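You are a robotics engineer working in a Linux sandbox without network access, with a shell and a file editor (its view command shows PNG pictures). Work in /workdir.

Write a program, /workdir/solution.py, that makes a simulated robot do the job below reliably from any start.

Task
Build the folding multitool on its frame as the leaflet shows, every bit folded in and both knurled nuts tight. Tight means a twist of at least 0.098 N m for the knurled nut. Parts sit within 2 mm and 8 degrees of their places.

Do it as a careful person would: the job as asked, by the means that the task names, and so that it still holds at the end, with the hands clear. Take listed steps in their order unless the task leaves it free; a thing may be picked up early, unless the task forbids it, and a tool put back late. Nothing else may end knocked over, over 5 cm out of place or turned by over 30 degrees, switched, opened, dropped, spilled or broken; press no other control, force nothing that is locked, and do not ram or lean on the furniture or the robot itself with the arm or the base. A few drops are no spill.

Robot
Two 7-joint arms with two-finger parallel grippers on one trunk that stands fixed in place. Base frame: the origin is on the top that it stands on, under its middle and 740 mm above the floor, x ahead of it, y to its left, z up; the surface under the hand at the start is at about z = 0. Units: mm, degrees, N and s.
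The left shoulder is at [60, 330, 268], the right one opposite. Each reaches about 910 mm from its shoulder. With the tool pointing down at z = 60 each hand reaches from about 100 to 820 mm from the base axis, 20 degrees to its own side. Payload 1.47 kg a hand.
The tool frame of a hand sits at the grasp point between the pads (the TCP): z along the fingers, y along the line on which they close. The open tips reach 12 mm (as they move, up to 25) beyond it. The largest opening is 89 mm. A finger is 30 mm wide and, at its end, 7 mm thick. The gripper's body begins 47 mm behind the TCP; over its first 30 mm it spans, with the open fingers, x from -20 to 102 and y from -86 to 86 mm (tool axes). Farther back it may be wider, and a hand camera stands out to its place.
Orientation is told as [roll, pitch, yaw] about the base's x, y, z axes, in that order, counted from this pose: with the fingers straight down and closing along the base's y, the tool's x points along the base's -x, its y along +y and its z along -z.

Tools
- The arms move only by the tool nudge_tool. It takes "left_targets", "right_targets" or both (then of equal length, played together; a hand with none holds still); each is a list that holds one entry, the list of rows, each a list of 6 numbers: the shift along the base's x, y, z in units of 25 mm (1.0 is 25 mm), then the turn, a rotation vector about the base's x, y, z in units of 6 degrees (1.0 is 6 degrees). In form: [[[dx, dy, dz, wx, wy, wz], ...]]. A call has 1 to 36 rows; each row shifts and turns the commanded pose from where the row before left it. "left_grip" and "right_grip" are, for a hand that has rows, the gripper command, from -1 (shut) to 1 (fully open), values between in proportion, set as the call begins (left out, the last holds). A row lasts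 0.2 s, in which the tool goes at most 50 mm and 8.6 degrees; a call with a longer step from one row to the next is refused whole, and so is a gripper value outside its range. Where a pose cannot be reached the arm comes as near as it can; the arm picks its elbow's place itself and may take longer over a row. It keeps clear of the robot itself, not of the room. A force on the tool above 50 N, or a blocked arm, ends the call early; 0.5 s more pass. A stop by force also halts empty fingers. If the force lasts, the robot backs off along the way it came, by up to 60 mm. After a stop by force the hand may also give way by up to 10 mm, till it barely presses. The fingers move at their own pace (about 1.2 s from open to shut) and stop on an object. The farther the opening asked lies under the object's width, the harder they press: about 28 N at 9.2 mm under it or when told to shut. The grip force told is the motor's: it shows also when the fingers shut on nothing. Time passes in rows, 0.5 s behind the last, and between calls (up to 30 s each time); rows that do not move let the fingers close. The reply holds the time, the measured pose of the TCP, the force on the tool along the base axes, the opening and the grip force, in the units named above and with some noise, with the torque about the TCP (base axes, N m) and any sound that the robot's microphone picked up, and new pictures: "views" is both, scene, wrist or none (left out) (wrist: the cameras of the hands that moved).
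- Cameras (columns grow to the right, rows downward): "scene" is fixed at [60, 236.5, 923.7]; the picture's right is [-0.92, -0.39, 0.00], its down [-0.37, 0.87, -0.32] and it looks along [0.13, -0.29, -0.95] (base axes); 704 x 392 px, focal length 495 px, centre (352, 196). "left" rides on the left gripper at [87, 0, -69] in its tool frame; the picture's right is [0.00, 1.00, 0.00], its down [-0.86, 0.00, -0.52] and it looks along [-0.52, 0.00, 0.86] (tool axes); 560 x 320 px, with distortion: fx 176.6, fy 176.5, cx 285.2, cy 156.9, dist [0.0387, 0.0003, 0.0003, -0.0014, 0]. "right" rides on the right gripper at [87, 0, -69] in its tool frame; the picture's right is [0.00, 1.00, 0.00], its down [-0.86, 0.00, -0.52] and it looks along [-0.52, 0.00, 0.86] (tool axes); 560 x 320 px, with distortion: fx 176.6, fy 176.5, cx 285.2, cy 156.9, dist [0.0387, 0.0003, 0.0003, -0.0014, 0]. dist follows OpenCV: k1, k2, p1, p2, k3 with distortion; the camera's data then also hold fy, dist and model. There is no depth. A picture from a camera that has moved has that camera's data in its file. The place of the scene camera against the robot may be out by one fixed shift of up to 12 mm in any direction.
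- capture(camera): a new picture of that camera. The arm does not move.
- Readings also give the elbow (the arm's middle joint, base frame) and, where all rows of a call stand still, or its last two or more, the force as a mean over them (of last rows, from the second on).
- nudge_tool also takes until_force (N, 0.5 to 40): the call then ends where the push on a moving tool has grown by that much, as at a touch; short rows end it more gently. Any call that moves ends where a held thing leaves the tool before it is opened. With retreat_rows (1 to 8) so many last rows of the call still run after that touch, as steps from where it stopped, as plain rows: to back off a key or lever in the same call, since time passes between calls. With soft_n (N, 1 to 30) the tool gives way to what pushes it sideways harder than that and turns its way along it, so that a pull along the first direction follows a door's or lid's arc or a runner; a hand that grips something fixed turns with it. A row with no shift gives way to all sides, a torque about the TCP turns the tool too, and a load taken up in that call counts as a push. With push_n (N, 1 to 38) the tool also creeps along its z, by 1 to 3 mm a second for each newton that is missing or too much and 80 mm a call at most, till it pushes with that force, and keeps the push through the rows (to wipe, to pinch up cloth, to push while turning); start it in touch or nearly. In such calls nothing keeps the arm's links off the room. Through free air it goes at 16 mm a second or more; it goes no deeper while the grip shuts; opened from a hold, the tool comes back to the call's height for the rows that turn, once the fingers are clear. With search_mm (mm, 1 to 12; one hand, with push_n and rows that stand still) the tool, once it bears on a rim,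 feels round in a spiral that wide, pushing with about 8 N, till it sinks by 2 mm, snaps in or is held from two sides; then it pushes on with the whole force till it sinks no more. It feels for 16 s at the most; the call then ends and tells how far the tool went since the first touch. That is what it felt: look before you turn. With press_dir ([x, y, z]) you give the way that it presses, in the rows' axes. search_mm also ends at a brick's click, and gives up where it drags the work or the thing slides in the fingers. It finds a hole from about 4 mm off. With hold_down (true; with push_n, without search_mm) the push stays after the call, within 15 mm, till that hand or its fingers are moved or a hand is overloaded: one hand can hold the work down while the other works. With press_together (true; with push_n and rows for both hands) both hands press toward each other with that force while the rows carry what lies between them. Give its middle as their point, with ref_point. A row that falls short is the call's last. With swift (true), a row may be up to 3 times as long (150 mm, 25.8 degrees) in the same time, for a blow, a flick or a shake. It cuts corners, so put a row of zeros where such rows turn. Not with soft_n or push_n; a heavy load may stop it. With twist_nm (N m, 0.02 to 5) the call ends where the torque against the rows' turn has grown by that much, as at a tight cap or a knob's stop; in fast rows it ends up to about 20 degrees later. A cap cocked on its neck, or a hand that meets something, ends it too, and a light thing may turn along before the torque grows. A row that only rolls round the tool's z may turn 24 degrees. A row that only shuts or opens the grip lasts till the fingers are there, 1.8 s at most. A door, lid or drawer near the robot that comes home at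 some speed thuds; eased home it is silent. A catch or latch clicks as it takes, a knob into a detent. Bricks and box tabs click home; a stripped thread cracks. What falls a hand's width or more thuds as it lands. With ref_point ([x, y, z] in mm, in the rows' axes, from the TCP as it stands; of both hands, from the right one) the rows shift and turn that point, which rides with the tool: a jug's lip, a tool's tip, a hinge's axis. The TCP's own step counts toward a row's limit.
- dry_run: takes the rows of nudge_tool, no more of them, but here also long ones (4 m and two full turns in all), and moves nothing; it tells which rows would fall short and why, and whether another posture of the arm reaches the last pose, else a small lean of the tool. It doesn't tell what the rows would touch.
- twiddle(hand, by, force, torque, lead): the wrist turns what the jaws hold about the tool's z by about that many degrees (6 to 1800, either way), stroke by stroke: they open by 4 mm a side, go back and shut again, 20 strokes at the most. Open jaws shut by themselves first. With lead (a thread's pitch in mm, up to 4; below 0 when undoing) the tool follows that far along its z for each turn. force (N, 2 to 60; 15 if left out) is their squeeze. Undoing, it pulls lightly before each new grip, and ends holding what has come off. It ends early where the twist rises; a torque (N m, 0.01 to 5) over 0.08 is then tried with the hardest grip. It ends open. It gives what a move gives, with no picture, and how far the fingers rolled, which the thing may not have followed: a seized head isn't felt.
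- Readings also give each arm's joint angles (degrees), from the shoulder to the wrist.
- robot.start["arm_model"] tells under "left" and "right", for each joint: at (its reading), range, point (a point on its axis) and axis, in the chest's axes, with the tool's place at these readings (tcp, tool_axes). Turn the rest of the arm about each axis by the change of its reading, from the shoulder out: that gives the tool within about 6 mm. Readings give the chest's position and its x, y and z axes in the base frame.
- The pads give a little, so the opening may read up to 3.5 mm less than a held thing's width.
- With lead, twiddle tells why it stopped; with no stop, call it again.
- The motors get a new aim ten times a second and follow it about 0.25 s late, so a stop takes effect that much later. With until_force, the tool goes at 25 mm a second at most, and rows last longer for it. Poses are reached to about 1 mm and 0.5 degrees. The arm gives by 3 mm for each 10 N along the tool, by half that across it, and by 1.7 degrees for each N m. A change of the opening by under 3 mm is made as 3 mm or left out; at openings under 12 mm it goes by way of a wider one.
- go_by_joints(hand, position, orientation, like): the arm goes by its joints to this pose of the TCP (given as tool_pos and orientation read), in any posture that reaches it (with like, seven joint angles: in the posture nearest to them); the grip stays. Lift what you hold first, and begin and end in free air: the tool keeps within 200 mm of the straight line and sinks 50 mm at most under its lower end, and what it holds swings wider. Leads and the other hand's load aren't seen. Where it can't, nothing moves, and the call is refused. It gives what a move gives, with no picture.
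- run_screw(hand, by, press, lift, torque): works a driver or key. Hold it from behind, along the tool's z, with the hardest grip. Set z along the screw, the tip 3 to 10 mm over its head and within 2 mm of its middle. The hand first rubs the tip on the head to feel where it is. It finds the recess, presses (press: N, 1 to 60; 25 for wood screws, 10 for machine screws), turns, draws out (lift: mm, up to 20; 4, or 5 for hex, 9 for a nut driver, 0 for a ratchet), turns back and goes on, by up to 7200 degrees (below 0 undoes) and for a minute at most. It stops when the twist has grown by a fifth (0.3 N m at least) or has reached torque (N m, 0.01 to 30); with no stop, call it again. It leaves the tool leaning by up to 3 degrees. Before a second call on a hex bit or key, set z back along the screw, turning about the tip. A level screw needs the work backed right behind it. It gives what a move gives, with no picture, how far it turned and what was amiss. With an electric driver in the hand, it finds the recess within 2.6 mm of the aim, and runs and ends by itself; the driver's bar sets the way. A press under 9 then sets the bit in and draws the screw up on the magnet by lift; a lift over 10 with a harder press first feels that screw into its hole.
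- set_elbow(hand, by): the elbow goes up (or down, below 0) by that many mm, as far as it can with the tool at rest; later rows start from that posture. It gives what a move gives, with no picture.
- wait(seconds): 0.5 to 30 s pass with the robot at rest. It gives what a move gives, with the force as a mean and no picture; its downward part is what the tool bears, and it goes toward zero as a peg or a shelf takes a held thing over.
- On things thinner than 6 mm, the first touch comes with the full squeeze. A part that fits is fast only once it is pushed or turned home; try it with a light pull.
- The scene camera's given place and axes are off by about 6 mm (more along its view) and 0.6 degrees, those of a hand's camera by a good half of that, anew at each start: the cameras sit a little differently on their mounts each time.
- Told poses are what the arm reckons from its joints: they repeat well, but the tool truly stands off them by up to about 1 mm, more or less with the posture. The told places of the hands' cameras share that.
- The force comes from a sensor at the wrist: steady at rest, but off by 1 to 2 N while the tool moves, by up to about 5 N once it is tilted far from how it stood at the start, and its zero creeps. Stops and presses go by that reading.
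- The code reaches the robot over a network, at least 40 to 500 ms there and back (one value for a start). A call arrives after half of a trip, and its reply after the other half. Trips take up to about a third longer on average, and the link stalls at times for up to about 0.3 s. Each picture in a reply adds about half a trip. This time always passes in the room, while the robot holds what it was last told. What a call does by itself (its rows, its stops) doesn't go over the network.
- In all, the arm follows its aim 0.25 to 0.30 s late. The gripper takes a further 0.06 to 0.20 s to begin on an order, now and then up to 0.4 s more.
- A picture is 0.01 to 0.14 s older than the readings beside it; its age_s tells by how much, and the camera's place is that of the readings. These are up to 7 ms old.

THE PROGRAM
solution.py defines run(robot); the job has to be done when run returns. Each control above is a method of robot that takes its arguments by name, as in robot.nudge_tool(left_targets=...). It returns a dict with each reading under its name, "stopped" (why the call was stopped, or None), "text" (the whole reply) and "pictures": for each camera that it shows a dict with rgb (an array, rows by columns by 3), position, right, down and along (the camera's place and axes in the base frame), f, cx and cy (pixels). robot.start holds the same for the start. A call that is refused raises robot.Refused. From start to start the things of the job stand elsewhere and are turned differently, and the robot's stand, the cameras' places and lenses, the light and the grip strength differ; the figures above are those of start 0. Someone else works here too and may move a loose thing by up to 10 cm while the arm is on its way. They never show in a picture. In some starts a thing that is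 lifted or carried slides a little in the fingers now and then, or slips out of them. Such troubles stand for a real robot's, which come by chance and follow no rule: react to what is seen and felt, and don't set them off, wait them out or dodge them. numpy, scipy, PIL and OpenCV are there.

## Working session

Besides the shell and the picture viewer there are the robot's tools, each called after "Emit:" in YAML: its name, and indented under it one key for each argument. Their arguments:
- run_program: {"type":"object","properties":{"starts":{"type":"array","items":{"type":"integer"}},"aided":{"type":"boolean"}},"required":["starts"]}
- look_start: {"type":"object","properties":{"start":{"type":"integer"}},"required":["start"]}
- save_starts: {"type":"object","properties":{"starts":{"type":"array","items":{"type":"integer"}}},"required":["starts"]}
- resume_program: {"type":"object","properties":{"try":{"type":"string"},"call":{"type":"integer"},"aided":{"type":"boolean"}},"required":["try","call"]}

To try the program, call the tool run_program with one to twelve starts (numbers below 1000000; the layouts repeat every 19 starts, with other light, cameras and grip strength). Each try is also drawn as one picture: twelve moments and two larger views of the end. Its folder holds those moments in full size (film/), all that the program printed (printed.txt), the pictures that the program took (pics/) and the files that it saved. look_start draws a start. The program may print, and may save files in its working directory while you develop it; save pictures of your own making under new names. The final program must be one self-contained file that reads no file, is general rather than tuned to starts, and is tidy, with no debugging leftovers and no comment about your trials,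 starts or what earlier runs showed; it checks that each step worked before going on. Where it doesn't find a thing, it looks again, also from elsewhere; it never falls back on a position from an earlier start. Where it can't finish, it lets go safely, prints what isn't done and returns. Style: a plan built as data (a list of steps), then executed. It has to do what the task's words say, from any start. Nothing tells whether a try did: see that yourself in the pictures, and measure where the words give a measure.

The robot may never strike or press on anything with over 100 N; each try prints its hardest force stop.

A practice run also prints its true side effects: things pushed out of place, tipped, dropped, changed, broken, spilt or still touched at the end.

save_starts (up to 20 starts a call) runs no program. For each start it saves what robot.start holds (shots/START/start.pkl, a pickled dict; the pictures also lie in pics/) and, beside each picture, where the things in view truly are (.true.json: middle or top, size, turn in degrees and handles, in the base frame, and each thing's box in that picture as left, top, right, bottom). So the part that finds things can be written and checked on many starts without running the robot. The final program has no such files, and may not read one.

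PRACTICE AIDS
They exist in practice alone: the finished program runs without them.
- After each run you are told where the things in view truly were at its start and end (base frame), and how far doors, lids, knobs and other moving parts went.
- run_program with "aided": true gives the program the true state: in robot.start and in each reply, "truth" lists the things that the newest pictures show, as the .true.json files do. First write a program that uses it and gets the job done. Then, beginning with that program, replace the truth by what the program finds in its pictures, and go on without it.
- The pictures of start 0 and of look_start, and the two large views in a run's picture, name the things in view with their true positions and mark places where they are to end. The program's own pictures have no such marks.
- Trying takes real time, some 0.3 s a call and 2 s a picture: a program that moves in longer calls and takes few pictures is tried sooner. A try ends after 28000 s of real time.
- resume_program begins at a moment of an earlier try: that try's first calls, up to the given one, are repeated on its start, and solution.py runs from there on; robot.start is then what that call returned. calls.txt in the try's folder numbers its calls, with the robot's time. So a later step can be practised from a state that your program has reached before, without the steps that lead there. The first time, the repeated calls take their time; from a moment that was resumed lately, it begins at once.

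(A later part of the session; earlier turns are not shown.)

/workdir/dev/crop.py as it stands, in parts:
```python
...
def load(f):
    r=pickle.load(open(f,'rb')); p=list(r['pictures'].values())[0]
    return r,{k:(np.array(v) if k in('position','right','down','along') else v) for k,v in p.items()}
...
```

Emit:
run_program:
  starts: [135,136,137,139,142,143,146,148,101,104,144,39]
  aided: true

```text
start 135: the program ran to its end; ended at 1403 s after 866 calls; force stops 0; side effects: none; picture: runs/059_start135/film.png
truly, at the start (base frame, mm): blue hex bit middle [355.0, 264.0, 24.0], turned -90.0 degrees; brass spacer middle [245.0, -65.0, 24.0], turned -90.0 degrees; green star bit middle [300.0, 164.0, 24.0], turned -90.0 degrees; brass spacer middle [245.0, -110.0, 24.0], turned -90.0 degrees; red hex bit middle [245.0, 263.0, 24.0], turned -90.0 degrees; brass spacer middle [245.0, -155.0, 24.0], turned -90.0 degrees; purple cross bit middle [410.0, 164.0, 24.0], turned -90.0 degrees; brass spacer middle [293.0, -65.0, 24.0], turned -90.0 degrees; orange hex bit middle [300.0, 264.0, 24.0], turned -90.0 degrees; brass spacer middle [293.0, -110.0, 24.0], turned -90.0 degrees; black side plate middle [405.0, -115.0, 23.0], turned -90.0 degrees; knurled nut middle [461.0, 45.0, 14.0], turned -85.0 degrees; knurled nut middle [205.0, -31.0, 14.0], turned 86.0 degrees; multitool frame middle [310.0, 45.0, 45.0], turned -90.0 degrees; multitool leaflet middle [597.0, 56.0, 133.0], turned -90.0 degrees; multitool job board middle [335.0, 45.0, 14.0], turned -90.0 degrees
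truly, at the end (base frame, mm): blue hex bit middle [311.0, 56.0, 32.0], turned -87.0 degrees; red hex bit middle [311.0, 56.0, 42.0], turned -87.0 degrees; purple cross bit middle [313.0, 35.0, 47.0], turned 84.0 degrees; orange hex bit middle [311.0, 56.0, 52.0], turned -87.0 degrees; knurled nut middle [310.0, 8.0, 64.0], turned -132.0 degrees; multitool frame middle [310.0, 45.0, 45.0], turned -90.0 degrees; multitool job board middle [335.0, 45.0, 14.0], turned -90.0 degrees; multitool leaflet middle [597.0, 56.0, 133.0], turned -90.0 degrees
The multitool is built, with every bit folded in and both nuts tight.

start 136: the program ran to its end; ended at 1708 s after 905 calls; force stops 0; side effects: none; picture: runs/059_start136/film.png
truly, at the start (base frame, mm): blue hex bit middle [305.0, 264.0, 24.0], turned -90.0 degrees; brass spacer middle [195.0, -65.0, 24.0], turned -90.0 degrees; green star bit middle [250.0, 163.0, 24.0], turned -90.0 degrees; brass spacer middle [195.0, -110.0, 24.0], turned -90.0 degrees; red hex bit middle [195.0, 263.0, 24.0], turned -90.0 degrees; brass spacer middle [195.0, -155.0, 24.0], turned -90.0 degrees; purple cross bit middle [360.0, 164.0, 24.0], turned -90.0 degrees; brass spacer middle [243.0, -65.0, 24.0], turned -90.0 degrees; orange hex bit middle [250.0, 263.0, 24.0], turned -90.0 degrees; brass spacer middle [243.0, -110.0, 24.0], turned -90.0 degrees; black side plate middle [355.0, -115.0, 23.0], turned -90.0 degrees; knurled nut middle [218.0, 86.0, 14.0], turned 39.0 degrees; knurled nut middle [115.0, -81.0, 5.0], turned 18.0 degrees; multitool leaflet middle [543.0, 71.0, 133.0], turned -88.0 degrees; multitool frame middle [260.0, 45.0, 45.0], turned -90.0 degrees; multitool job board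 middle [285.0, 45.0, 14.0], turned -90.0 degrees
truly, at the end (base frame, mm): blue hex bit middle [260.0, 55.0, 32.0], turned -89.0 degrees; green star bit middle [260.0, 35.0, 37.0], turned 90.0 degrees; red hex bit middle [260.0, 55.0, 42.0], turned -90.0 degrees; black side plate middle [260.0, 45.0, 57.0], turned -90.0 degrees; knurled nut middle [260.0, 82.0, 64.0], turned 130.0 degrees; knurled nut middle [260.0, 8.0, 64.0], turned 7.0 degrees; multitool leaflet middle [543.0, 71.0, 133.0], turned -88.0 degrees; multitool frame middle [260.0, 45.0, 45.0], turned -90.0 degrees; multitool job board middle [285.0, 45.0, 14.0], turned -90.0 degrees
The multitool is built, with every bit folded in and both nuts tight.

start 137: the program ran to its end; ended at 2457 s after 1374 calls; force stops 0; side effects: none; picture: runs/059_start137/film.png
truly, at the start (base frame, mm): blue hex bit middle [355.0, 164.0, 24.0], turned -90.0 degrees; brass spacer middle [245.0, -165.0, 24.0], turned -90.0 degrees; green star bit middle [300.0, 64.0, 24.0], turned -90.0 degrees; brass spacer middle [245.0, -210.0, 24.0], turned -90.0 degrees; red hex bit middle [245.0, 163.0, 24.0], turned -90.0 degrees; brass spacer middle [245.0, -255.0, 24.0], turned -90.0 degrees; purple cross bit middle [410.0, 64.0, 24.0], turned -90.0 degrees; brass spacer middle [293.0, -165.0, 24.0], turned -90.0 degrees; orange hex bit middle [300.0, 164.0, 24.0], turned -90.0 degrees; brass spacer middle [293.0, -210.0, 24.0], turned -90.0 degrees; black side plate middle [405.0, -215.0, 23.0], turned -90.0 degrees; knurled nut middle [176.0, 40.0, 5.0], turned -53.0 degrees; knurled nut middle [432.0, -294.0, 14.0], turned 58.0 degrees; multitool frame middle [310.0, -55.0,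 45.0], turned -90.0 degrees; multitool job board middle [335.0, -55.0, 14.0], turned -90.0 degrees; multitool leaflet middle [589.0, -85.0, 133.0], turned -89.0 degrees
truly, at the end (base frame, mm): black side plate middle [310.0, -54.0, 57.0], turned -90.0 degrees; knurled nut middle [310.0, -18.0, 64.0], turned -94.0 degrees; knurled nut middle [310.0, -92.0, 64.0], turned 77.0 degrees; multitool frame middle [310.0, -55.0, 45.0], turned -90.0 degrees; multitool job board middle [335.0, -55.0, 14.0], turned -90.0 degrees; multitool leaflet middle [592.0, -85.0, 133.0], turned -88.0 degrees
put the purple bit on the right post: the purple bit slipped out of the fingers
put the purple bit on the right post: the fingers missed the purple bit
put the side plate on both posts: the plate slipped out of the fingers
start a nut on the right post: the fingers missed the nut
start a nut on the right post: the nut is not where it was seen
The multitool is built, with every bit folded in and both nuts tight.

start 139: the program ran to its end; ended at 1674 s after 1096 calls; force stops 0; side effects: none; picture: runs/059_start139/film.png
truly, at the start (base frame, mm): blue hex bit middle [355.0, 214.0, 24.0], turned -90.0 degrees; brass spacer middle [245.0, -115.0, 24.0], turned -90.0 degrees; green star bit middle [300.0, 114.0, 24.0], turned -90.0 degrees; brass spacer middle [245.0, -160.0, 24.0], turned -90.0 degrees; red hex bit middle [245.0, 213.0, 24.0], turned -90.0 degrees; brass spacer middle [245.0, -205.0, 24.0], turned -90.0 degrees; purple cross bit middle [410.0, 114.0, 24.0], turned -90.0 degrees; brass spacer middle [293.0, -115.0, 24.0], turned -90.0 degrees; orange hex bit middle [300.0, 214.0, 24.0], turned -90.0 degrees; brass spacer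 middle [293.0, -160.0, 24.0], turned -90.0 degrees; black side plate middle [405.0, -165.0, 23.0], turned -90.0 degrees; knurled nut middle [231.0, 42.0, 14.0], turned 29.0 degrees; knurled nut middle [178.0, -268.0, 5.0], turned 71.0 degrees; multitool frame middle [310.0, -5.0, 45.0], turned -90.0 degrees; multitool job board middle [335.0, -5.0, 14.0], turned -90.0 degrees; multitool leaflet middle [601.0, -35.0, 133.0], turned -89.0 degrees
truly, at the end (base frame, mm): blue hex bit middle [309.0, 6.0, 32.0], turned -92.0 degrees; green star bit middle [310.0, -15.0, 37.0], turned 92.0 degrees; red hex bit middle [309.0, 6.0, 42.0], turned -92.0 degrees; black side plate middle [310.0, -4.0, 57.0], turned -89.0 degrees; knurled nut middle [310.0, 32.0, 64.0], turned -12.0 degrees; knurled nut middle [311.0, -42.0, 64.0], turned -102.0 degrees; multitool frame middle [310.0, -5.0, 45.0], turned -89.0 degrees; multitool job board middle [335.0, -5.0, 14.0], turned -90.0 degrees
start a nut on the right post: the fingers missed the nut
start a nut on the right post: the nut is not where it was seen
The multitool is built, with every bit folded in and both nuts tight.

start 142: the program ran to its end; ended at 1628 s after 1006 calls; force stops 0; side effects: none; picture: runs/059_start142/film.png
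truly, at the start (base frame, mm): blue hex bit middle [305.0, 163.0, 24.0], turned -90.0 degrees; green star bit middle [250.0, 63.0, 24.0], turned -90.0 degrees; red hex bit middle [195.0, 163.0, 24.0], turned -90.0 degrees; purple cross bit middle [360.0, 63.0, 24.0], turned -90.0 degrees; brass spacer middle [243.0, -165.0, 24.0], turned -90.0 degrees; orange hex bit middle [250.0, 163.0, 24.0], turned -90.0 degrees; brass spacer middle [243.0, -210.0, 24.0], turned -90.0 degrees; black side plate middle [355.0, -215.0, 23.0], turned -90.0 degrees; knurled nut middle [8.0, -117.0, 5.0], turned 162.0 degrees; multitool leaflet middle [545.0, -35.0, 133.0], turned -89.0 degrees; multitool frame middle [260.0, -55.0, 45.0], turned -90.0 degrees; multitool job board middle [285.0, -55.0, 14.0], turned -90.0 degrees
truly, at the end (base frame, mm): blue hex bit middle [260.0, -45.0, 32.0], turned -89.0 degrees; green star bit middle [260.0, -65.0, 37.0], turned 91.0 degrees; red hex bit middle [260.0, -44.0, 42.0], turned -90.0 degrees; brass spacer middle [260.0, -92.0, 52.0], turned -88.0 degrees; purple cross bit middle [260.0, -65.0, 47.0], turned 91.0 degrees; brass spacer middle [260.0, -92.0, 32.0], turned -89.0 degrees; brass spacer middle [260.0, -92.0, 42.0], turned -89.0 degrees; black side plate middle [260.0, -55.0, 57.0], turned -90.0 degrees; knurled nut middle [260.0, -18.0, 64.0], turned -94.0 degrees; knurled nut middle [260.0, -92.0, 64.0], turned -175.0 degrees; multitool frame middle [260.0, -55.0, 45.0], turned -90.0 degrees; multitool job board middle [285.0, -55.0, 14.0], turned -90.0 degrees; multitool leaflet middle [545.0, -35.0, 133.0], turned -89.0 degrees
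put the side plate on both posts: the plate slipped out of the fingers
The multitool is built, with every bit folded in and both nuts tight.

start 143: the program ran to its end; ended at 1910 s after 1105 calls; force stops 0; side effects: none; picture: runs/059_start143/film.png
truly, at the start (base frame, mm): blue hex bit middle [305.0, 313.0, 24.0], turned -90.0 degrees; green star bit middle [250.0, 213.0, 24.0], turned -90.0 degrees; purple cross bit middle [360.0, 213.0, 24.0], turned -90.0 degrees; brass spacer middle [243.0, -15.0, 24.0], turned -90.0 degrees; orange hex bit middle [250.0, 313.0, 24.0], turned -90.0 degrees; brass spacer middle [243.0, -60.0, 24.0], turned -90.0 degrees; black side plate middle [355.0, -65.0, 23.0], turned -90.0 degrees; knurled nut middle [415.0, -139.0, 14.0], turned 129.0 degrees; knurled nut middle [224.0, -145.0, 14.0], turned -23.0 degrees; multitool leaflet middle [538.0, 99.0, 133.0], turned -90.0 degrees; multitool frame middle [260.0, 95.0, 45.0], turned -90.0 degrees; multitool job board middle [285.0, 95.0, 14.0], turned -90.0 degrees
truly, at the end (base frame, mm): black side plate middle [259.0, 96.0, 57.0], turned -89.0 degrees; knurled nut middle [260.0, 59.0, 64.0], turned 79.0 degrees; knurled nut middle [259.0, 133.0, 64.0], turned -26.0 degrees; multitool job board middle [285.0, 96.0, 14.0], turned -90.0 degrees; multitool leaflet middle [538.0, 99.0, 133.0], turned -90.0 degrees
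start a nut on the right post: the nut slipped out of the fingers
have every bit still folded in: a bit sticks out beside the plate
The multitool is built, with every bit folded in and both nuts tight.

start 146: the program ran to its end; ended at 1440 s after 877 calls; force stops 0; side effects: none; picture: runs/059_start146/film.png
truly, at the start (base frame, mm): blue hex bit middle [355.0, 314.0, 24.0], turned -90.0 degrees; brass spacer middle [245.0, -15.0, 24.0], turned -90.0 degrees; green star bit middle [300.0, 214.0, 24.0], turned -90.0 degrees; brass spacer middle [245.0, -60.0, 24.0], turned -90.0 degrees; red hex bit middle [245.0, 313.0, 24.0], turned -90.0 degrees; brass spacer middle [245.0, -105.0, 24.0], turned -90.0 degrees; purple cross bit middle [410.0, 214.0, 24.0], turned -90.0 degrees; brass spacer middle [293.0, -15.0, 24.0], turned -90.0 degrees; orange hex bit middle [300.0, 314.0, 24.0], turned -90.0 degrees; brass spacer middle [293.0, -60.0, 24.0], turned -90.0 degrees; black side plate middle [405.0, -65.0, 23.0], turned -90.0 degrees; knurled nut middle [442.0, -145.0, 14.0], turned -52.0 degrees; knurled nut middle [168.0, -220.0, 5.0], turned -157.0 degrees; multitool frame middle [310.0, 95.0, 45.0], turned -90.0 degrees; multitool leaflet middle [599.0, 99.0, 133.0], turned -89.0 degrees; multitool job board middle [335.0, 95.0, 14.0], turned -90.0 degrees
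truly, at the end (base frame, mm): black side plate middle [310.0, 96.0, 57.0], turned -90.0 degrees; knurled nut middle [310.0, 132.0, 64.0], turned -57.0 degrees; knurled nut middle [310.0, 58.0, 64.0], turned -170.0 degrees; multitool job board middle [335.0, 95.0, 14.0], turned -90.0 degrees; multitool leaflet middle [599.0, 99.0, 133.0], turned -89.0 degrees
The multitool is built, with every bit folded in and both nuts tight.

start 148: the program ran to its end; ended at 1738 s after 968 calls; force stops 1, the hardest at 50 N; side effects: none; picture: runs/059_start148/film.png
truly, at the start (base frame, mm): blue hex bit middle [305.0, 264.0, 24.0], turned -90.0 degrees; brass spacer middle [195.0, -65.0, 24.0], turned -90.0 degrees; green star bit middle [250.0, 163.0, 24.0], turned -90.0 degrees; brass spacer middle [195.0, -110.0, 24.0], turned -90.0 degrees; red hex bit middle [195.0, 263.0, 24.0], turned -90.0 degrees; brass spacer middle [195.0, -155.0, 24.0], turned -90.0 degrees; purple cross bit middle [360.0, 164.0, 24.0], turned -90.0 degrees; brass spacer middle [243.0, -65.0, 24.0], turned -90.0 degrees; orange hex bit middle [250.0, 263.0, 24.0], turned -90.0 degrees; brass spacer middle [243.0, -110.0, 24.0], turned -90.0 degrees; black side plate middle [355.0, -115.0, 23.0], turned -90.0 degrees; knurled nut middle [371.0, -212.0, 14.0], turned 62.0 degrees; knurled nut middle [244.0, -311.0, 5.0], turned -40.0 degrees; multitool leaflet middle [547.0, 35.0, 133.0], turned -91.0 degrees; multitool frame middle [260.0, 45.0, 45.0], turned -90.0 degrees; multitool job board middle [285.0, 45.0, 14.0], turned -90.0 degrees
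truly, at the end (base frame, mm): blue hex bit middle [260.0, 56.0, 32.0], turned -90.0 degrees; black side plate middle [260.0, 46.0, 57.0], turned -90.0 degrees; knurled nut middle [260.0, 82.0, 64.0], turned 53.0 degrees; knurled nut middle [260.0, 8.0, 64.0], turned -65.0 degrees; multitool frame middle [260.0, 45.0, 45.0], turned -90.0 degrees; multitool job board middle [286.0, 45.0, 14.0], turned -90.0 degrees; multitool leaflet middle [547.0, 35.0, 133.0], turned -91.0 degrees
put the red bit on the left post: the fingers missed the red bit
put a spacer on the right post: the spacer does not go onto the post
The multitool is built, with every bit folded in and both nuts tight.

start 101: the program ran to its end; ended at 2158 s after 1165 calls; force stops 0; side effects: none; picture: runs/059_start101/film.png
truly, at the start (base frame, mm): blue hex bit middle [355.0, 214.0, 24.0], turned -90.0 degrees; brass spacer middle [245.0, -115.0, 24.0], turned -90.0 degrees; green star bit middle [300.0, 114.0, 24.0], turned -90.0 degrees; brass spacer middle [245.0, -160.0, 24.0], turned -90.0 degrees; red hex bit middle [245.0, 213.0, 24.0], turned -90.0 degrees; brass spacer middle [245.0, -205.0, 24.0], turned -90.0 degrees; purple cross bit middle [410.0, 114.0, 24.0], turned -90.0 degrees; brass spacer middle [293.0, -115.0, 24.0], turned -90.0 degrees; orange hex bit middle [300.0, 214.0, 24.0], turned -90.0 degrees; brass spacer middle [293.0, -160.0, 24.0], turned -90.0 degrees; black side plate middle [405.0, -165.0, 23.0], turned -90.0 degrees; knurled nut middle [231.0, 42.0, 14.0], turned 29.0 degrees; knurled nut middle [178.0, -268.0, 5.0], turned 71.0 degrees; multitool leaflet middle [601.0, -35.0, 133.0], turned -89.0 degrees; multitool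 frame middle [310.0, -5.0, 45.0], turned -90.0 degrees; multitool job board middle [335.0, -5.0, 14.0], turned -90.0 degrees
truly, at the end (base frame, mm): blue hex bit middle [310.0, 6.0, 32.0], turned -89.0 degrees; green star bit middle [311.0, -15.0, 37.0], turned 90.0 degrees; red hex bit middle [310.0, 5.0, 42.0], turned -90.0 degrees; black side plate middle [310.0, -5.0, 57.0], turned -90.0 degrees; knurled nut middle [310.0, 32.0, 64.0], turned -25.0 degrees; knurled nut middle [311.0, -42.0, 64.0], turned -83.0 degrees; multitool frame middle [310.0, -5.0, 45.0], turned -90.0 degrees; multitool job board middle [335.0, -5.0, 14.0], turned -90.0 degrees
put a spacer on the right post: the spacer has slid in the fingers
put a spacer on the right post: the spacer does not go onto the post
put a spacer on the left post: the spacer has slid in the fingers
put a spacer on the right post: the spacer does not go onto the post
start a nut on the right post: the nut slipped out of the fingers
The multitool is built, with every bit folded in and both nuts tight.

start 104: the program ran to its end; ended at 1650 s after 1066 calls; force stops 0; side effects: none; picture: runs/059_start104/film.png
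truly, at the start (base frame, mm): blue hex bit middle [305.0, 164.0, 24.0], turned -90.0 degrees; brass spacer middle [195.0, -165.0, 24.0], turned -90.0 degrees; green star bit middle [250.0, 63.0, 24.0], turned -90.0 degrees; brass spacer middle [195.0, -210.0, 24.0], turned -90.0 degrees; red hex bit middle [195.0, 163.0, 24.0], turned -90.0 degrees; brass spacer middle [195.0, -255.0, 24.0], turned -90.0 degrees; purple cross bit middle [360.0, 64.0, 24.0], turned -90.0 degrees; brass spacer middle [243.0, -165.0, 24.0], turned -90.0 degrees; orange hex bit middle [250.0, 163.0, 24.0], turned -90.0 degrees; brass spacer middle [243.0, -210.0, 24.0], turned -90.0 degrees; black side plate middle [355.0, -215.0, 23.0], turned -90.0 degrees; multitool leaflet middle [545.0, -35.0, 133.0], turned -89.0 degrees; multitool frame middle [260.0, -55.0, 45.0], turned -90.0 degrees; multitool job board middle [285.0, -55.0, 14.0], turned -90.0 degrees
truly, at the end (base frame, mm): black side plate middle [260.0, -55.0, 57.0], turned -89.0 degrees; knurled nut middle [260.0, -18.0, 64.0], turned -57.0 degrees; knurled nut middle [260.0, -92.0, 64.0], turned -178.0 degrees; multitool frame middle [260.0, -55.0, 45.0], turned -90.0 degrees; multitool job board middle [285.0, -55.0, 14.0], turned -90.0 degrees; multitool leaflet middle [545.0, -35.0, 133.0], turned -89.0 degrees
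put a spacer on the left post: the spacer does not go onto the post
put a spacer on the left post: the spacer does not go onto the post
put a spacer on the left post: the spacer does not go onto the post
put a spacer on the left post: the spacer slipped out of the fingers
The multitool is built, with every bit folded in and both nuts tight.

start 144: the program ran to its end; ended at 1576 s after 1001 calls; force stops 0; side effects: none; picture: runs/059_start144/film.png
truly, at the start (base frame, mm): blue hex bit middle [305.0, 214.0, 24.0], turned -90.0 degrees; brass spacer middle [195.0, -115.0, 24.0], turned -90.0 degrees; green star bit middle [250.0, 113.0, 24.0], turned -90.0 degrees; brass spacer middle [195.0, -160.0, 24.0], turned -90.0 degrees; red hex bit middle [195.0, 213.0, 24.0], turned -90.0 degrees; brass spacer middle [195.0, -205.0, 24.0], turned -90.0 degrees; purple cross bit middle [360.0, 114.0, 24.0], turned -90.0 degrees; brass spacer middle [243.0, -115.0, 24.0], turned -90.0 degrees; orange hex bit middle [250.0, 213.0, 24.0], turned -90.0 degrees; brass spacer middle [243.0, -160.0, 24.0], turned -90.0 degrees; black side plate middle [355.0, -165.0, 23.0], turned -90.0 degrees; knurled nut middle [150.0, -332.0, 5.0], turned 1.0 degrees; knurled nut middle [236.0, -86.0, 14.0], turned -76.0 degrees; multitool leaflet middle [559.0, -20.0, 133.0], turned -89.0 degrees; multitool frame middle [260.0, -5.0, 45.0], turned -90.0 degrees; multitool job board middle [285.0, -5.0, 14.0], turned -90.0 degrees
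truly, at the end (base frame, mm): purple cross bit middle [260.0, -15.0, 47.0], turned 91.0 degrees; orange hex bit middle [260.0, 5.0, 52.0], turned -90.0 degrees; black side plate middle [260.0, -5.0, 57.0], turned -89.0 degrees; knurled nut middle [260.0, -42.0, 64.0], turned -66.0 degrees; knurled nut middle [260.0, 32.0, 64.0], turned -84.0 degrees; multitool frame middle [260.0, -5.0, 45.0], turned -89.0 degrees; multitool job board middle [285.0, -5.0, 14.0], turned -90.0 degrees; multitool leaflet middle [559.0, -20.0, 133.0], turned -89.0 degrees
start a nut on the right post: the right arm was stopped: stopped in row 11 (right hand): the arm was blocked (forearm on something outside); the commanded pose is now the measured one
The multitool is built, with every bit folded in and both nuts tight.

start 39: the program ran to its end; ended at 1915 s after 1077 calls; force stops 0; side effects: none; picture: runs/059_start39/film.png
truly, at the start (base frame, mm): blue hex bit middle [355.0, 214.0, 24.0], turned -90.0 degrees; brass spacer middle [245.0, -115.0, 24.0], turned -90.0 degrees; green star bit middle [300.0, 114.0, 24.0], turned -90.0 degrees; brass spacer middle [245.0, -160.0, 24.0], turned -90.0 degrees; red hex bit middle [245.0, 213.0, 24.0], turned -90.0 degrees; brass spacer middle [245.0, -205.0, 24.0], turned -90.0 degrees; purple cross bit middle [410.0, 114.0, 24.0], turned -90.0 degrees; brass spacer middle [293.0, -115.0, 24.0], turned -90.0 degrees; orange hex bit middle [300.0, 214.0, 24.0], turned -90.0 degrees; brass spacer middle [293.0, -160.0, 24.0], turned -90.0 degrees; black side plate middle [405.0, -165.0, 23.0], turned -90.0 degrees; knurled nut middle [158.0, -186.0, 5.0], turned 37.0 degrees; knurled nut middle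 [436.0, -109.0, 14.0], turned -99.0 degrees; multitool leaflet middle [601.0, -13.0, 133.0], turned -92.0 degrees; multitool frame middle [310.0, -5.0, 45.0], turned -90.0 degrees; multitool job board middle [335.0, -5.0, 14.0], turned -90.0 degrees
truly, at the end (base frame, mm): blue hex bit middle [309.0, 6.0, 32.0], turned -92.0 degrees; green star bit middle [309.0, -15.0, 37.0], turned 91.0 degrees; black side plate middle [310.0, -5.0, 57.0], turned -90.0 degrees; knurled nut middle [310.0, -42.0, 64.0], turned 19.0 degrees; knurled nut middle [310.0, 32.0, 64.0], turned -97.0 degrees; multitool frame middle [310.0, -5.0, 45.0], turned -90.0 degrees; multitool job board middle [335.0, -5.0, 14.0], turned -90.0 degrees
put the purple bit on the right post: the purple bit slipped out of the fingers
put the purple bit on the right post: the fingers missed the purple bit
put the purple bit on the right post: the purple bit is not where it was seen
fold the purple bit in: the purple bit is not folded in
start a nut on the left post: the nut slipped out of the fingers
The multitool is built, with every bit folded in and both nuts tight.
```

```bash
cd /workdir; for f in runs/059*/log.txt; do echo "$f $(grep PROT $f | awk '{printf "%s(%s) ", $2,$3}') || $(grep PROT $f | head -1 | cut -d' ' -f5-) || $(grep PROT $f | tail -1 | cut -d' ' -f5-)"; done; grep -h SEES runs/059*/log.txt | cut -d' ' -f2,3 | sort | uniq -c; echo; grep -B9 -A3 "was blocked" runs/059_start144/log.txt | grep -v NOREACH | cut -c1-200 | head -24; grep "GRASP" runs/059_start144/log.txt | tail -8; echo; grep -B8 -A4 "force on the tool\|above 50\|a force" runs/059_start148/log.txt | cut -c1-230 | head -40
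```

```text
runs/059_start101/log.txt 0.18(-1) 0.39(1) 0.41(-1) 0.38(1)  || b0 g0 r0 p0 o-1 || b1 g0 r0 p0 o-1
runs/059_start104/log.txt 0.14(-1) 0.25(1) 0.09(-1) 0.26(1)  || b1 g0 r1 p0 o-1 || b1 g0 r1 p0 o-1
runs/059_start135/log.txt 0.17(-1) 0.70(1) 0.28(-1) 0.72(1)  || b0 g0 r0 p0 o0 || b3 g-6 r3 p-6 o3
runs/059_start136/log.txt 0.18(-1) 0.26(1) 0.11(-1) 0.38(1)  || b1 g-1 r1 p-1 o1 || b1 g0 r0 p0 o0
runs/059_start137/log.txt 0.31(-1) 0.12(1) 0.60(-1) 0.30(1)  || b0 g0 r0 p0 o0 || b1 g-1 r0 p-1 o0
runs/059_start139/log.txt 0.19(-1) 0.35(1) 0.70(-1) 0.48(1)  || b-2 g2 r-2 p2 o-3 || b-2 g2 r-2 p1 o-2
runs/059_start142/log.txt 0.20(-1) 0.23(1) 0.19(-1) 0.23(1)  || b1 g1 r1 p1 o1 || b1 g1 r0 p1 o0
runs/059_start143/log.txt 0.34(-1) 0.46(1) 1.54(-1) 1.29(-1) 0.14(-1) 0.22(1)  || b1 g-1 r0 p-1 || 
runs/059_start144/log.txt 0.20(-1) 0.17(1) 0.31(-1) 0.22(1)  || b0 g0 r0 p0 o0 || b1 g1 r0 p1 o0
runs/059_start146/log.txt 1.01(-1) 0.85(-1) 0.43(1) 0.14(-1) 0.20(1)  || b0 g0 r0 p0 o0 || b0 g0 r0 p0 o0
runs/059_start148/log.txt 0.33(-1) 0.36(1) 0.31(-1) 0.23(1)  || b0 g0 r0 p0 o0 || b0 g-1 r0 p0 o0
runs/059_start39/log.txt 0.19(-1) 0.43(1) 0.14(-1) 0.65(1)  || b0 g0 r0 p0 o0 || b-2 g1 r-2 p1 o-2
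     60 True False
     60 True True

GRASP right [ 151.93 -326.24   18.89] -74 lean 65 gap 27 cost 24.8 False
    r t1174 [ 283.5 -395.6  127.5] -95.6 [4.4 3.5] F [-0.2, -0.2, -0.5] M [0.05, 0.0, -0.02] g 26.8 0.0 E [-106, -367, 512] J [5, -44, -24, 163, -15, 64, -90] 
    r t1176 [ 283.7 -395.6  127.5] -95.7 [4.4 3.6] F [-0.2, 0.1, -0.1] M [0.01, 0.0, -0.03] g 26.8 0.0 E [-100, -342, 518] J [-1, -42, -18, 163, -10, 63, -94] 
    r t1178 [ 205.9 -390.8   79.5] -49.0 [8.9 7.7] F [-0.4, -0.2, -0.2] M [0.05, -0.03, -0.04] g 26.8 0.1 E [-159, -356, 468] J [-1, -56, -34, 174, -23, 69, -139] 
    r t1179 [ 206.2 -390.8   79.5] -49.0 [8.9 7.9] F [-0.1, -0.5, -0.3] M [0.1, 0.01, -0.03] g 26.8 0.0 E [-126, -282, 495] J [-18, -50, -13, 175, -6, 65, -154] 
    r t1180 [ 204.8 -391.1   79.6] -49.6 [9.1 7.7] F [-0.2, -0.2, -0.1] M [0.05, -0.01, -0.03] g 26.8 0.2 E [-127, -281, 494] J [-18, -50, -13, 175, -6, 66, -153] 
  view 81
    r t1185 [ 192.1 -463.5   91.1] -72.8 [60.1 17.4] F [-1.3, -2.0, -0.1] M [0.09, 0.0, -0.23] g 26.8 0.0 E [-60, -537, 445] J [48, -50, -108, 131, -16, 96, -138] stopped in row 11 (right hand): the a
TROUBLE the right arm was stopped: stopped in row 11 (right hand): the arm was blocked (forearm on something outside); the commanded pose is now the measured one
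== recover the right arm was stopped: stopped in row 11 (right hand): the arm was blocked (forearm on something outside); the commanded pose is now the measured one
    r t1186 [ 192.6 -463.6   92.5] -72.7 [60.  17.5] F [-1.5, -1.2, -0.3] M [0.07, 0.0, -0.24] g 26.8 0.1 E [-60, -536, 446] J [48, -50, -107, 131, -16, 96, -138] 
    r t1187 [ 192.6 -463.6   92.4] -72.7 [60.  17.5] F [-1.5, -1.0, -0.1] M [0.04, 0.0, -0.22] g 34.8 0.0 E [-60, -536, 446] J [48, -50, -107, 131, -16, 96, -138] 
    r t1189 [ 191.8 -462.    94.5] -72.6 [60.5 17.9] F [-1.5, -0.9, 0.1] M [0.0, -0.01, -0.22] g 34.8 0.1 E [-60, -537, 445] J [48, -50, -107, 131, -16, 96, -138] stopped in row 4 (right hand): the ar
TROUBLE the right arm was stopped: stopped in row 4 (right hand): the arm was blocked (forearm on something outside); the commanded pose is now the measured one
== start_nut -1
    r t1191 [ 264.6 -214.   129. ] -80.5 [32.2  9.9] F [-1.3, -0.5, -0.1] M [0.05, -0.11, -0.13] g 34.8 0.0 E [-76, -475, 489] J [37, -49, -42, 168, 3, 59, -94] 
    r t1193 [ 265.6 -214.   129.4] -80.8 [32.2  9.5] F [-1.0, -0.6, -0.2] M [0.07, -0.07, -0.11] g 34.8 0.0 E [-81, -390, 523] J [16, -40, -20, 167, 22, 62, -110] 
GRASP right [ 354.73 -165.16   20.5 ] -90 lean 0 gap 27 cost -1.0 True
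GRASP right [234.67 -85.23   9.8 ] -90 lean 0 gap 27 cost 15.8 False
GRASP right [235.98 -85.78  10.5 ] -90 lean 0 gap 27 cost -0.8 True
GRASP right [ 151.93 -326.24   18.89] -74 lean 65 gap 27 cost 24.8 False
GRASP right [ 147.52 -329.13   17.59] 1 lean 55 gap 27 cost 25.3 False
GRASP right [ 144.21 -332.32   13.09] -2 lean 55 gap 27 cost 22.2 False
GRASP right [349.4  -20.54  10.5 ] -120 lean 0 gap 27 cost 3.9 True
GRASP right [349.9  -20.04  10.5 ] -120 lean 0 gap 27 cost 0.9 True

    r t383 [260.   -4.5  75.8] -90.2 [-0.1  0.2] F [0.6, 0.5, 0.7] M [-0.08, 0.08, 0.01] g 12.0 27.9 E [64, -297, 564] J [26, -5, 33, 145, 4, 40, -35] 
  view 40
POST 1 [261.4   82.12  65.  ] off [ 1.57 -0.19] merit 0.81 40
SEAT spacer [-0.06  0.    5.5 ] diff [ 0.    0.33 -0.  ] yaw -0.0 merit 0.70 40 TRUEDIFF [-0.5 -1.   0.2] t0
    r t386 [261.6  82.3  75.4] -90.2 [-0.  -0.1] F [0.5, 0.2, 0.4] M [-0.03, 0.07, 0.0] g 12.0 27.9 E [128, -257, 548] J [30, 10, 35, 129, -9, 42, -19] 
    r t387 [261.7  82.5  70.6] -90.2 [-0.  -0.1] F [0.2, 0.3, 0.7] M [-0.04, 0.04, 0.0] g 12.0 27.8 E [131, -255, 547] J [30, 11, 34, 129, -10, 42, -19] 
    r t388 [261.7  82.5  70.7] -90.2 [-0.  -0.1] F [0.3, 0.4, 0.7] M [-0.05, 0.05, 0.0] g 12.0 28.3 E [131, -255, 547] J [30, 11, 34, 129, -10, 42, -19] 
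    r t390 [261.3  81.8  67.1] -90.2 [-0.  -0.1] F [0.3, 0.4, 0.7] M [-0.06, 0.03, 0.0] g 12.0 28.3 E [133, -254, 546] J [30, 12, 34, 130, -10, 41, -18] 
    r t392 [261.5  82.2  64.8] -89.7 [0. 0.] F [0.4, 0.1, 1.2] M [-0.03, 0.08, 0.0] g 12.0 28.3 E [135, -253, 546] J [30, 12, 34, 130, -10, 41, -19] stopped in row 6 (right hand): the force on the tool changed by as much as was as
    r t394 [261.6  82.6  64.8] -89.7 [0. 0.] F [0.5, 0.4, 1.1] M [-0.04, 0.06, -0.01] g 12.0 28.2 E [135, -253, 545] J [30, 12, 34, 130, -10, 41, -19] stopped in row 5 (right hand): the force on the tool changed by as much as was 
    r t401 [261.1  81.1  34.2] -89.7 [ 0.  -0.1] F [-0.2, -0.2, 2.5] M [-0.01, 0.01, 0.0] g 12.0 28.1 E [151, -241, 537] J [31, 16, 32, 131, -15, 36, -16] stopped in row 2 (right hand): it sank and bears again, or is held from two
SEARCH stopped in row 2 (right hand): it sank and bears again, or is held from two sides; the commanded pose is now the measured one ["right joints allow a turn about the tool's z of: [200.0, -190.0]", 'the right tool went since t
ON spacer miss [ -0.26  -0.95 -30.3 ]
    r t402 [261.1  81.2  34.3] -89.7 [ 0.1 -0.1] F [0.3, 0.1, 1.2] M [0.02, 0.03, -0.01] g 12.0 27.9 E [151, -241, 537] J [31, 16, 32, 131, -15, 36, -16] 
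--
    l t450 [194.  269.1  84. ] 90.0 [31.9  0.2] F [-0.5, 0.1, 0.2] M [-0.01, -0.04, -0.04] g 25.2 0.2 E [-74, 378, 529] J [30, -37, 28, 169, -4, 69, -39] 
    l t451 [194.1 269.   83.9] 90.0 [31.8  0.2] F [-0.3, 0.0, 0.3] M [-0.01, -0.02, -0.02] g 25.2 0.1 E [-60, 388, 534] J [34, -36, 23, 169, -7, 70, -36] 
    l t452 [194.3 269.1  84. ] 90.0 [32.3 -0.2] F [0.0, 0.0, 0.5] M [-0.03, 0.02, 0.0] g 25.2 0.1 E [-60, 387, 535] J [34, -36, 23, 169, -7, 70, -35] 
    l t454 [194.2 282.4  63.2] 90.1 [32.3 -0. ] F [-0.7, 0.1, 0.2] M [-0.01, -0.07, -0.05] g 25.2 0.1 E [-54, 380, 538] J [33, -34, 23, 173, -8, 65, -35] 
    l t456 [195.1 284.1  58.7] 90.0 [32.3 -0.2] F [-0.1, -0.1, 0.2] M [0.0, 0.01, -0.01] g 25.2 0.0 E [-52, 378, 540] J [33, -33, 23, 173, -9, 63, -35] 
    l t458 [194.5 285.6  57.7] 90.0 [31.9  0.2] F [-0.1, -0.5, 0.1] M [0.06, 0.01, 0.0] g 25.2 0.1 E [-54, 379, 539] J [33, -34, 22, 174, -9, 63, -35] 
    l t465 [194.7 299.5  35.4] 90.0 [31.9  0.2] F [-0.2, 0.1, 0.0] M [0.01, 0.0, -0.01] g 25.2 0.1 E [-43, 367, 545] J [30, -31, 23, 177, -11, 57, -34] 
    l t467 [194.4 302.5  31. ] 90.0 [31.9  0.2] F [-0.6, -0.1, 0.1] M [0.02, -0.04, -0.03] g 25.2 0.0 E [-41, 364, 546] J [30, -30, 23, 177, -12, 55, -34] 
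    l t469 [193.7 299.2  35.6] 89.4 [31.7  0.3] F [-0.2, 0.0, 0.0] M [0.01, 0.01, -0.01] g 0.0 21.1 E [-44, 369, 544] J [31, -31, 22, 177, -11, 57, -35] stopped in row 1 (left hand): the force on the tool passed its limit at 50 N 
    l t470 [193.6 299.3  35.6] 89.4 [31.7  0.3] F [-0.2, 0.2, 0.3] M [-0.02, 0.01, -0.01] g 0.0 20.6 E [-44, 369, 544] J [31, -31, 22, 177, -11, 57, -35] 
TROUBLE the fingers missed the red bit
== recover the fingers missed the red bit
    l t471 [193.6 299.3  35.5] 89.4 [31.7  0.3] F [-0.2, -0.1, 0.1] M [0.03, 0.01, -0.01] g 8.0 0.2 E [-44, 369, 544] J [31, -31, 22, 177, -11, 57, -35] 
--
    r t524 [260.8  75.9  71.7] -270.5 [0.  0.1] F [0.5, 0.5, 0.7] M [-0.07, 0.07, 0.0] g 13.6 27.8 E [95, -243, 551] J [73, 8, -10, 131, 2, 41, 153] 
    r t526 [260.8  75.9  71.8] -270.5 [0.  0.1] F [0.4, 0.5, 0.8] M [-0.07, 0.05, -0.01] g 13.6 27.8 E [95, -243, 551] J [73, 8, -10, 131, 2, 41, 153] 
    r t528 [260.8  76.1  68.1] -270.5 [0.  0.1] F [0.6, 0.4, 0.9] M [-0.05, 0.09, -0.01] g 13.6 27.7 E [96, -241, 550] J [73, 9, -10, 131, 2, 41, 152] 
    r t530 [260.8  76.1  68. ] -270.5 [0.  0.1] F [0.5, 0.3, 0.8] M [-0.04, 0.07, -0.01] g 13.6 28.2 E [96, -241, 550] J [73, 9, -10, 131, 2, 41, 152] 
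    r t532 [260.3  75.4  68.1] -271.0 [0.  0.1] F [0.5, 0.3, 0.6] M [-0.03, 0.07, -0.01] g 13.6 27.5 E [96, -242, 550] J [73, 9, -10, 131, 2, 40, 153] 
    r t534 [261.   75.3  68.2] -270.5 [0.1 0.1] F [0.7, 0.4, 0.5] M [-0.05, 0.09, -0.01] g 13.6 27.2 E [96, -242, 550] J [73, 8, -9, 131, 2, 40, 152] 
    r t536 [261.   75.2  61. ] -270.5 [0.1 0.1] F [0.4, 0.3, 0.6] M [-0.04, 0.06, 0.0] g 13.6 28.0 E [97, -238, 549] J [73, 9, -9, 131, 2, 39, 152] 
ON red bit miss [ 0.13 -0.44 -4.6 ]
    r t538 [261.5  76.   58.4] -270.5 [0.  0.1] F [0.3, -0.1, 0.7] M [-0.05, 0.07, -0.01] g 13.6 27.9 E [98, -236, 548] J [73, 10, -9, 131, 3, 39, 152] stopped in row 6 (right hand): the force on the tool changed by as much as was
    r t541 [260.9  75.7  45.6] -270.5 [0.1 0.1] F [0.7, 0.4, 0.9] M [-0.04, 0.1, 0.0] g 13.6 28.1 E [101, -228, 545] J [72, 12, -9, 132, 3, 37, 152] 
    r t543 [261.2  75.7  40.8] -270.5 [0.1 0.1] F [0.6, 0.4, 0.6] M [-0.05, 0.09, 0.0] g 13.6 27.9 E [101, -225, 544] J [72, 12, -9, 132, 3, 36, 152] 
```

```bash
cd /workdir; cat dev/t_yaw2.py dev/t_yaw3.py; python3 - <<'E'
import pickle,glob
last=None
for f in sorted(glob.glob('/workdir/runs/059_start137/v*.pkl')):
    T=pickle.load(open(f,'rb'))['truth']; l=[t['centre'] for t in T if 'leaflet' in t['name']]
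    if l and l[0]!=last: print(f[-8:],l[0]); last=l[0]
E
```

```text
import sys,glob,pickle,re
for d in sorted(glob.glob('/workdir/runs/'+sys.argv[1])):
    ph=None; P={}; search=0
    for l in open(d+'/log.txt'):
        if l.startswith('== thread plate') and ph is None: ph='pre'
        if l.startswith('SEARCH') and ph=='pre': search+=1
        if l.startswith('== start_nut 1'): ph='plate'
        if l.startswith('== start_nut -1'): ph='nutL'
        if l.startswith('  view') and ph:
            n=int(l.split()[1]); T=pickle.load(open(f'{d}/v{n:03d}.pkl','rb'))['truth']
            y={t['name'][0]:round((t['yaw']+180)%180-90) for t in T if 'bit' in t['name']}
            P.setdefault(ph,{}).update(y)
    if 'plate' in P: print(d[14:].ljust(12),'S' if search else ' ',' | '.join(' '.join('%3s'%P.get(p,{}).get(k,'.') for k in 'bgrpo') for p in ('pre','plate','nutL')))
import sys,glob,pickle,re
for d in sorted(sum((glob.glob('/workdir/runs/'+p) for p in sys.argv[1:]),[])):
    ph=None; P={}
    for l in open(d+'/log.txt'):
        if l.startswith('== thread plate'): ph='pre'
        if l.startswith('== start_nut 1'): ph='plate'
        if l.startswith('== start_nut -1'): ph='nutL'
        if l.startswith('== tighten -1'): ph='nutR'
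        if l.startswith('  view') and ph:
            n=int(l.split()[1]); T=pickle.load(open(f'{d}/v{n:03d}.pkl','rb'))['truth']
            y={t['name'][0]:round((t['yaw']+180)%180-90) for t in T if 'bit' in t['name']}
            y.update({'F':round((t['yaw']+180)%180-90) for t in T if 'frame' in t['name']})
            P.setdefault(ph,{}).update(y)
    if 'nutL' in P: print(d[14:].ljust(12),' | '.join(' '.join('%3s'%P.get(p,{}).get(k,'.') for k in 'bgrpoF') for p in ('plate','nutL','nutR')))
v001.pkl [589.0, -85.0, 133.0]
v108.pkl [592.0, -85.0, 133.0]
```

```bash
cd /workdir && ls && wc -l src/*.py && ls runs | tail -20
```

```text
dev
pics
runs
shots
solution.py
src
start0
v
   97 src/10_base.py
  137 src/20_view.py
  247 src/30_shape.py
  266 src/40_arm.py
  195 src/50_bench.py
  637 src/60_job.py
   79 src/70_plan.py
 1658 total
055_start139
056_start135
057_start125
057_start139
057_start144
058_start132
058_start133
058_start135
059_start101
059_start104
059_start135
059_start136
059_start137
059_start139
059_start142
059_start143
059_start144
059_start146
059_start148
059_start39
```

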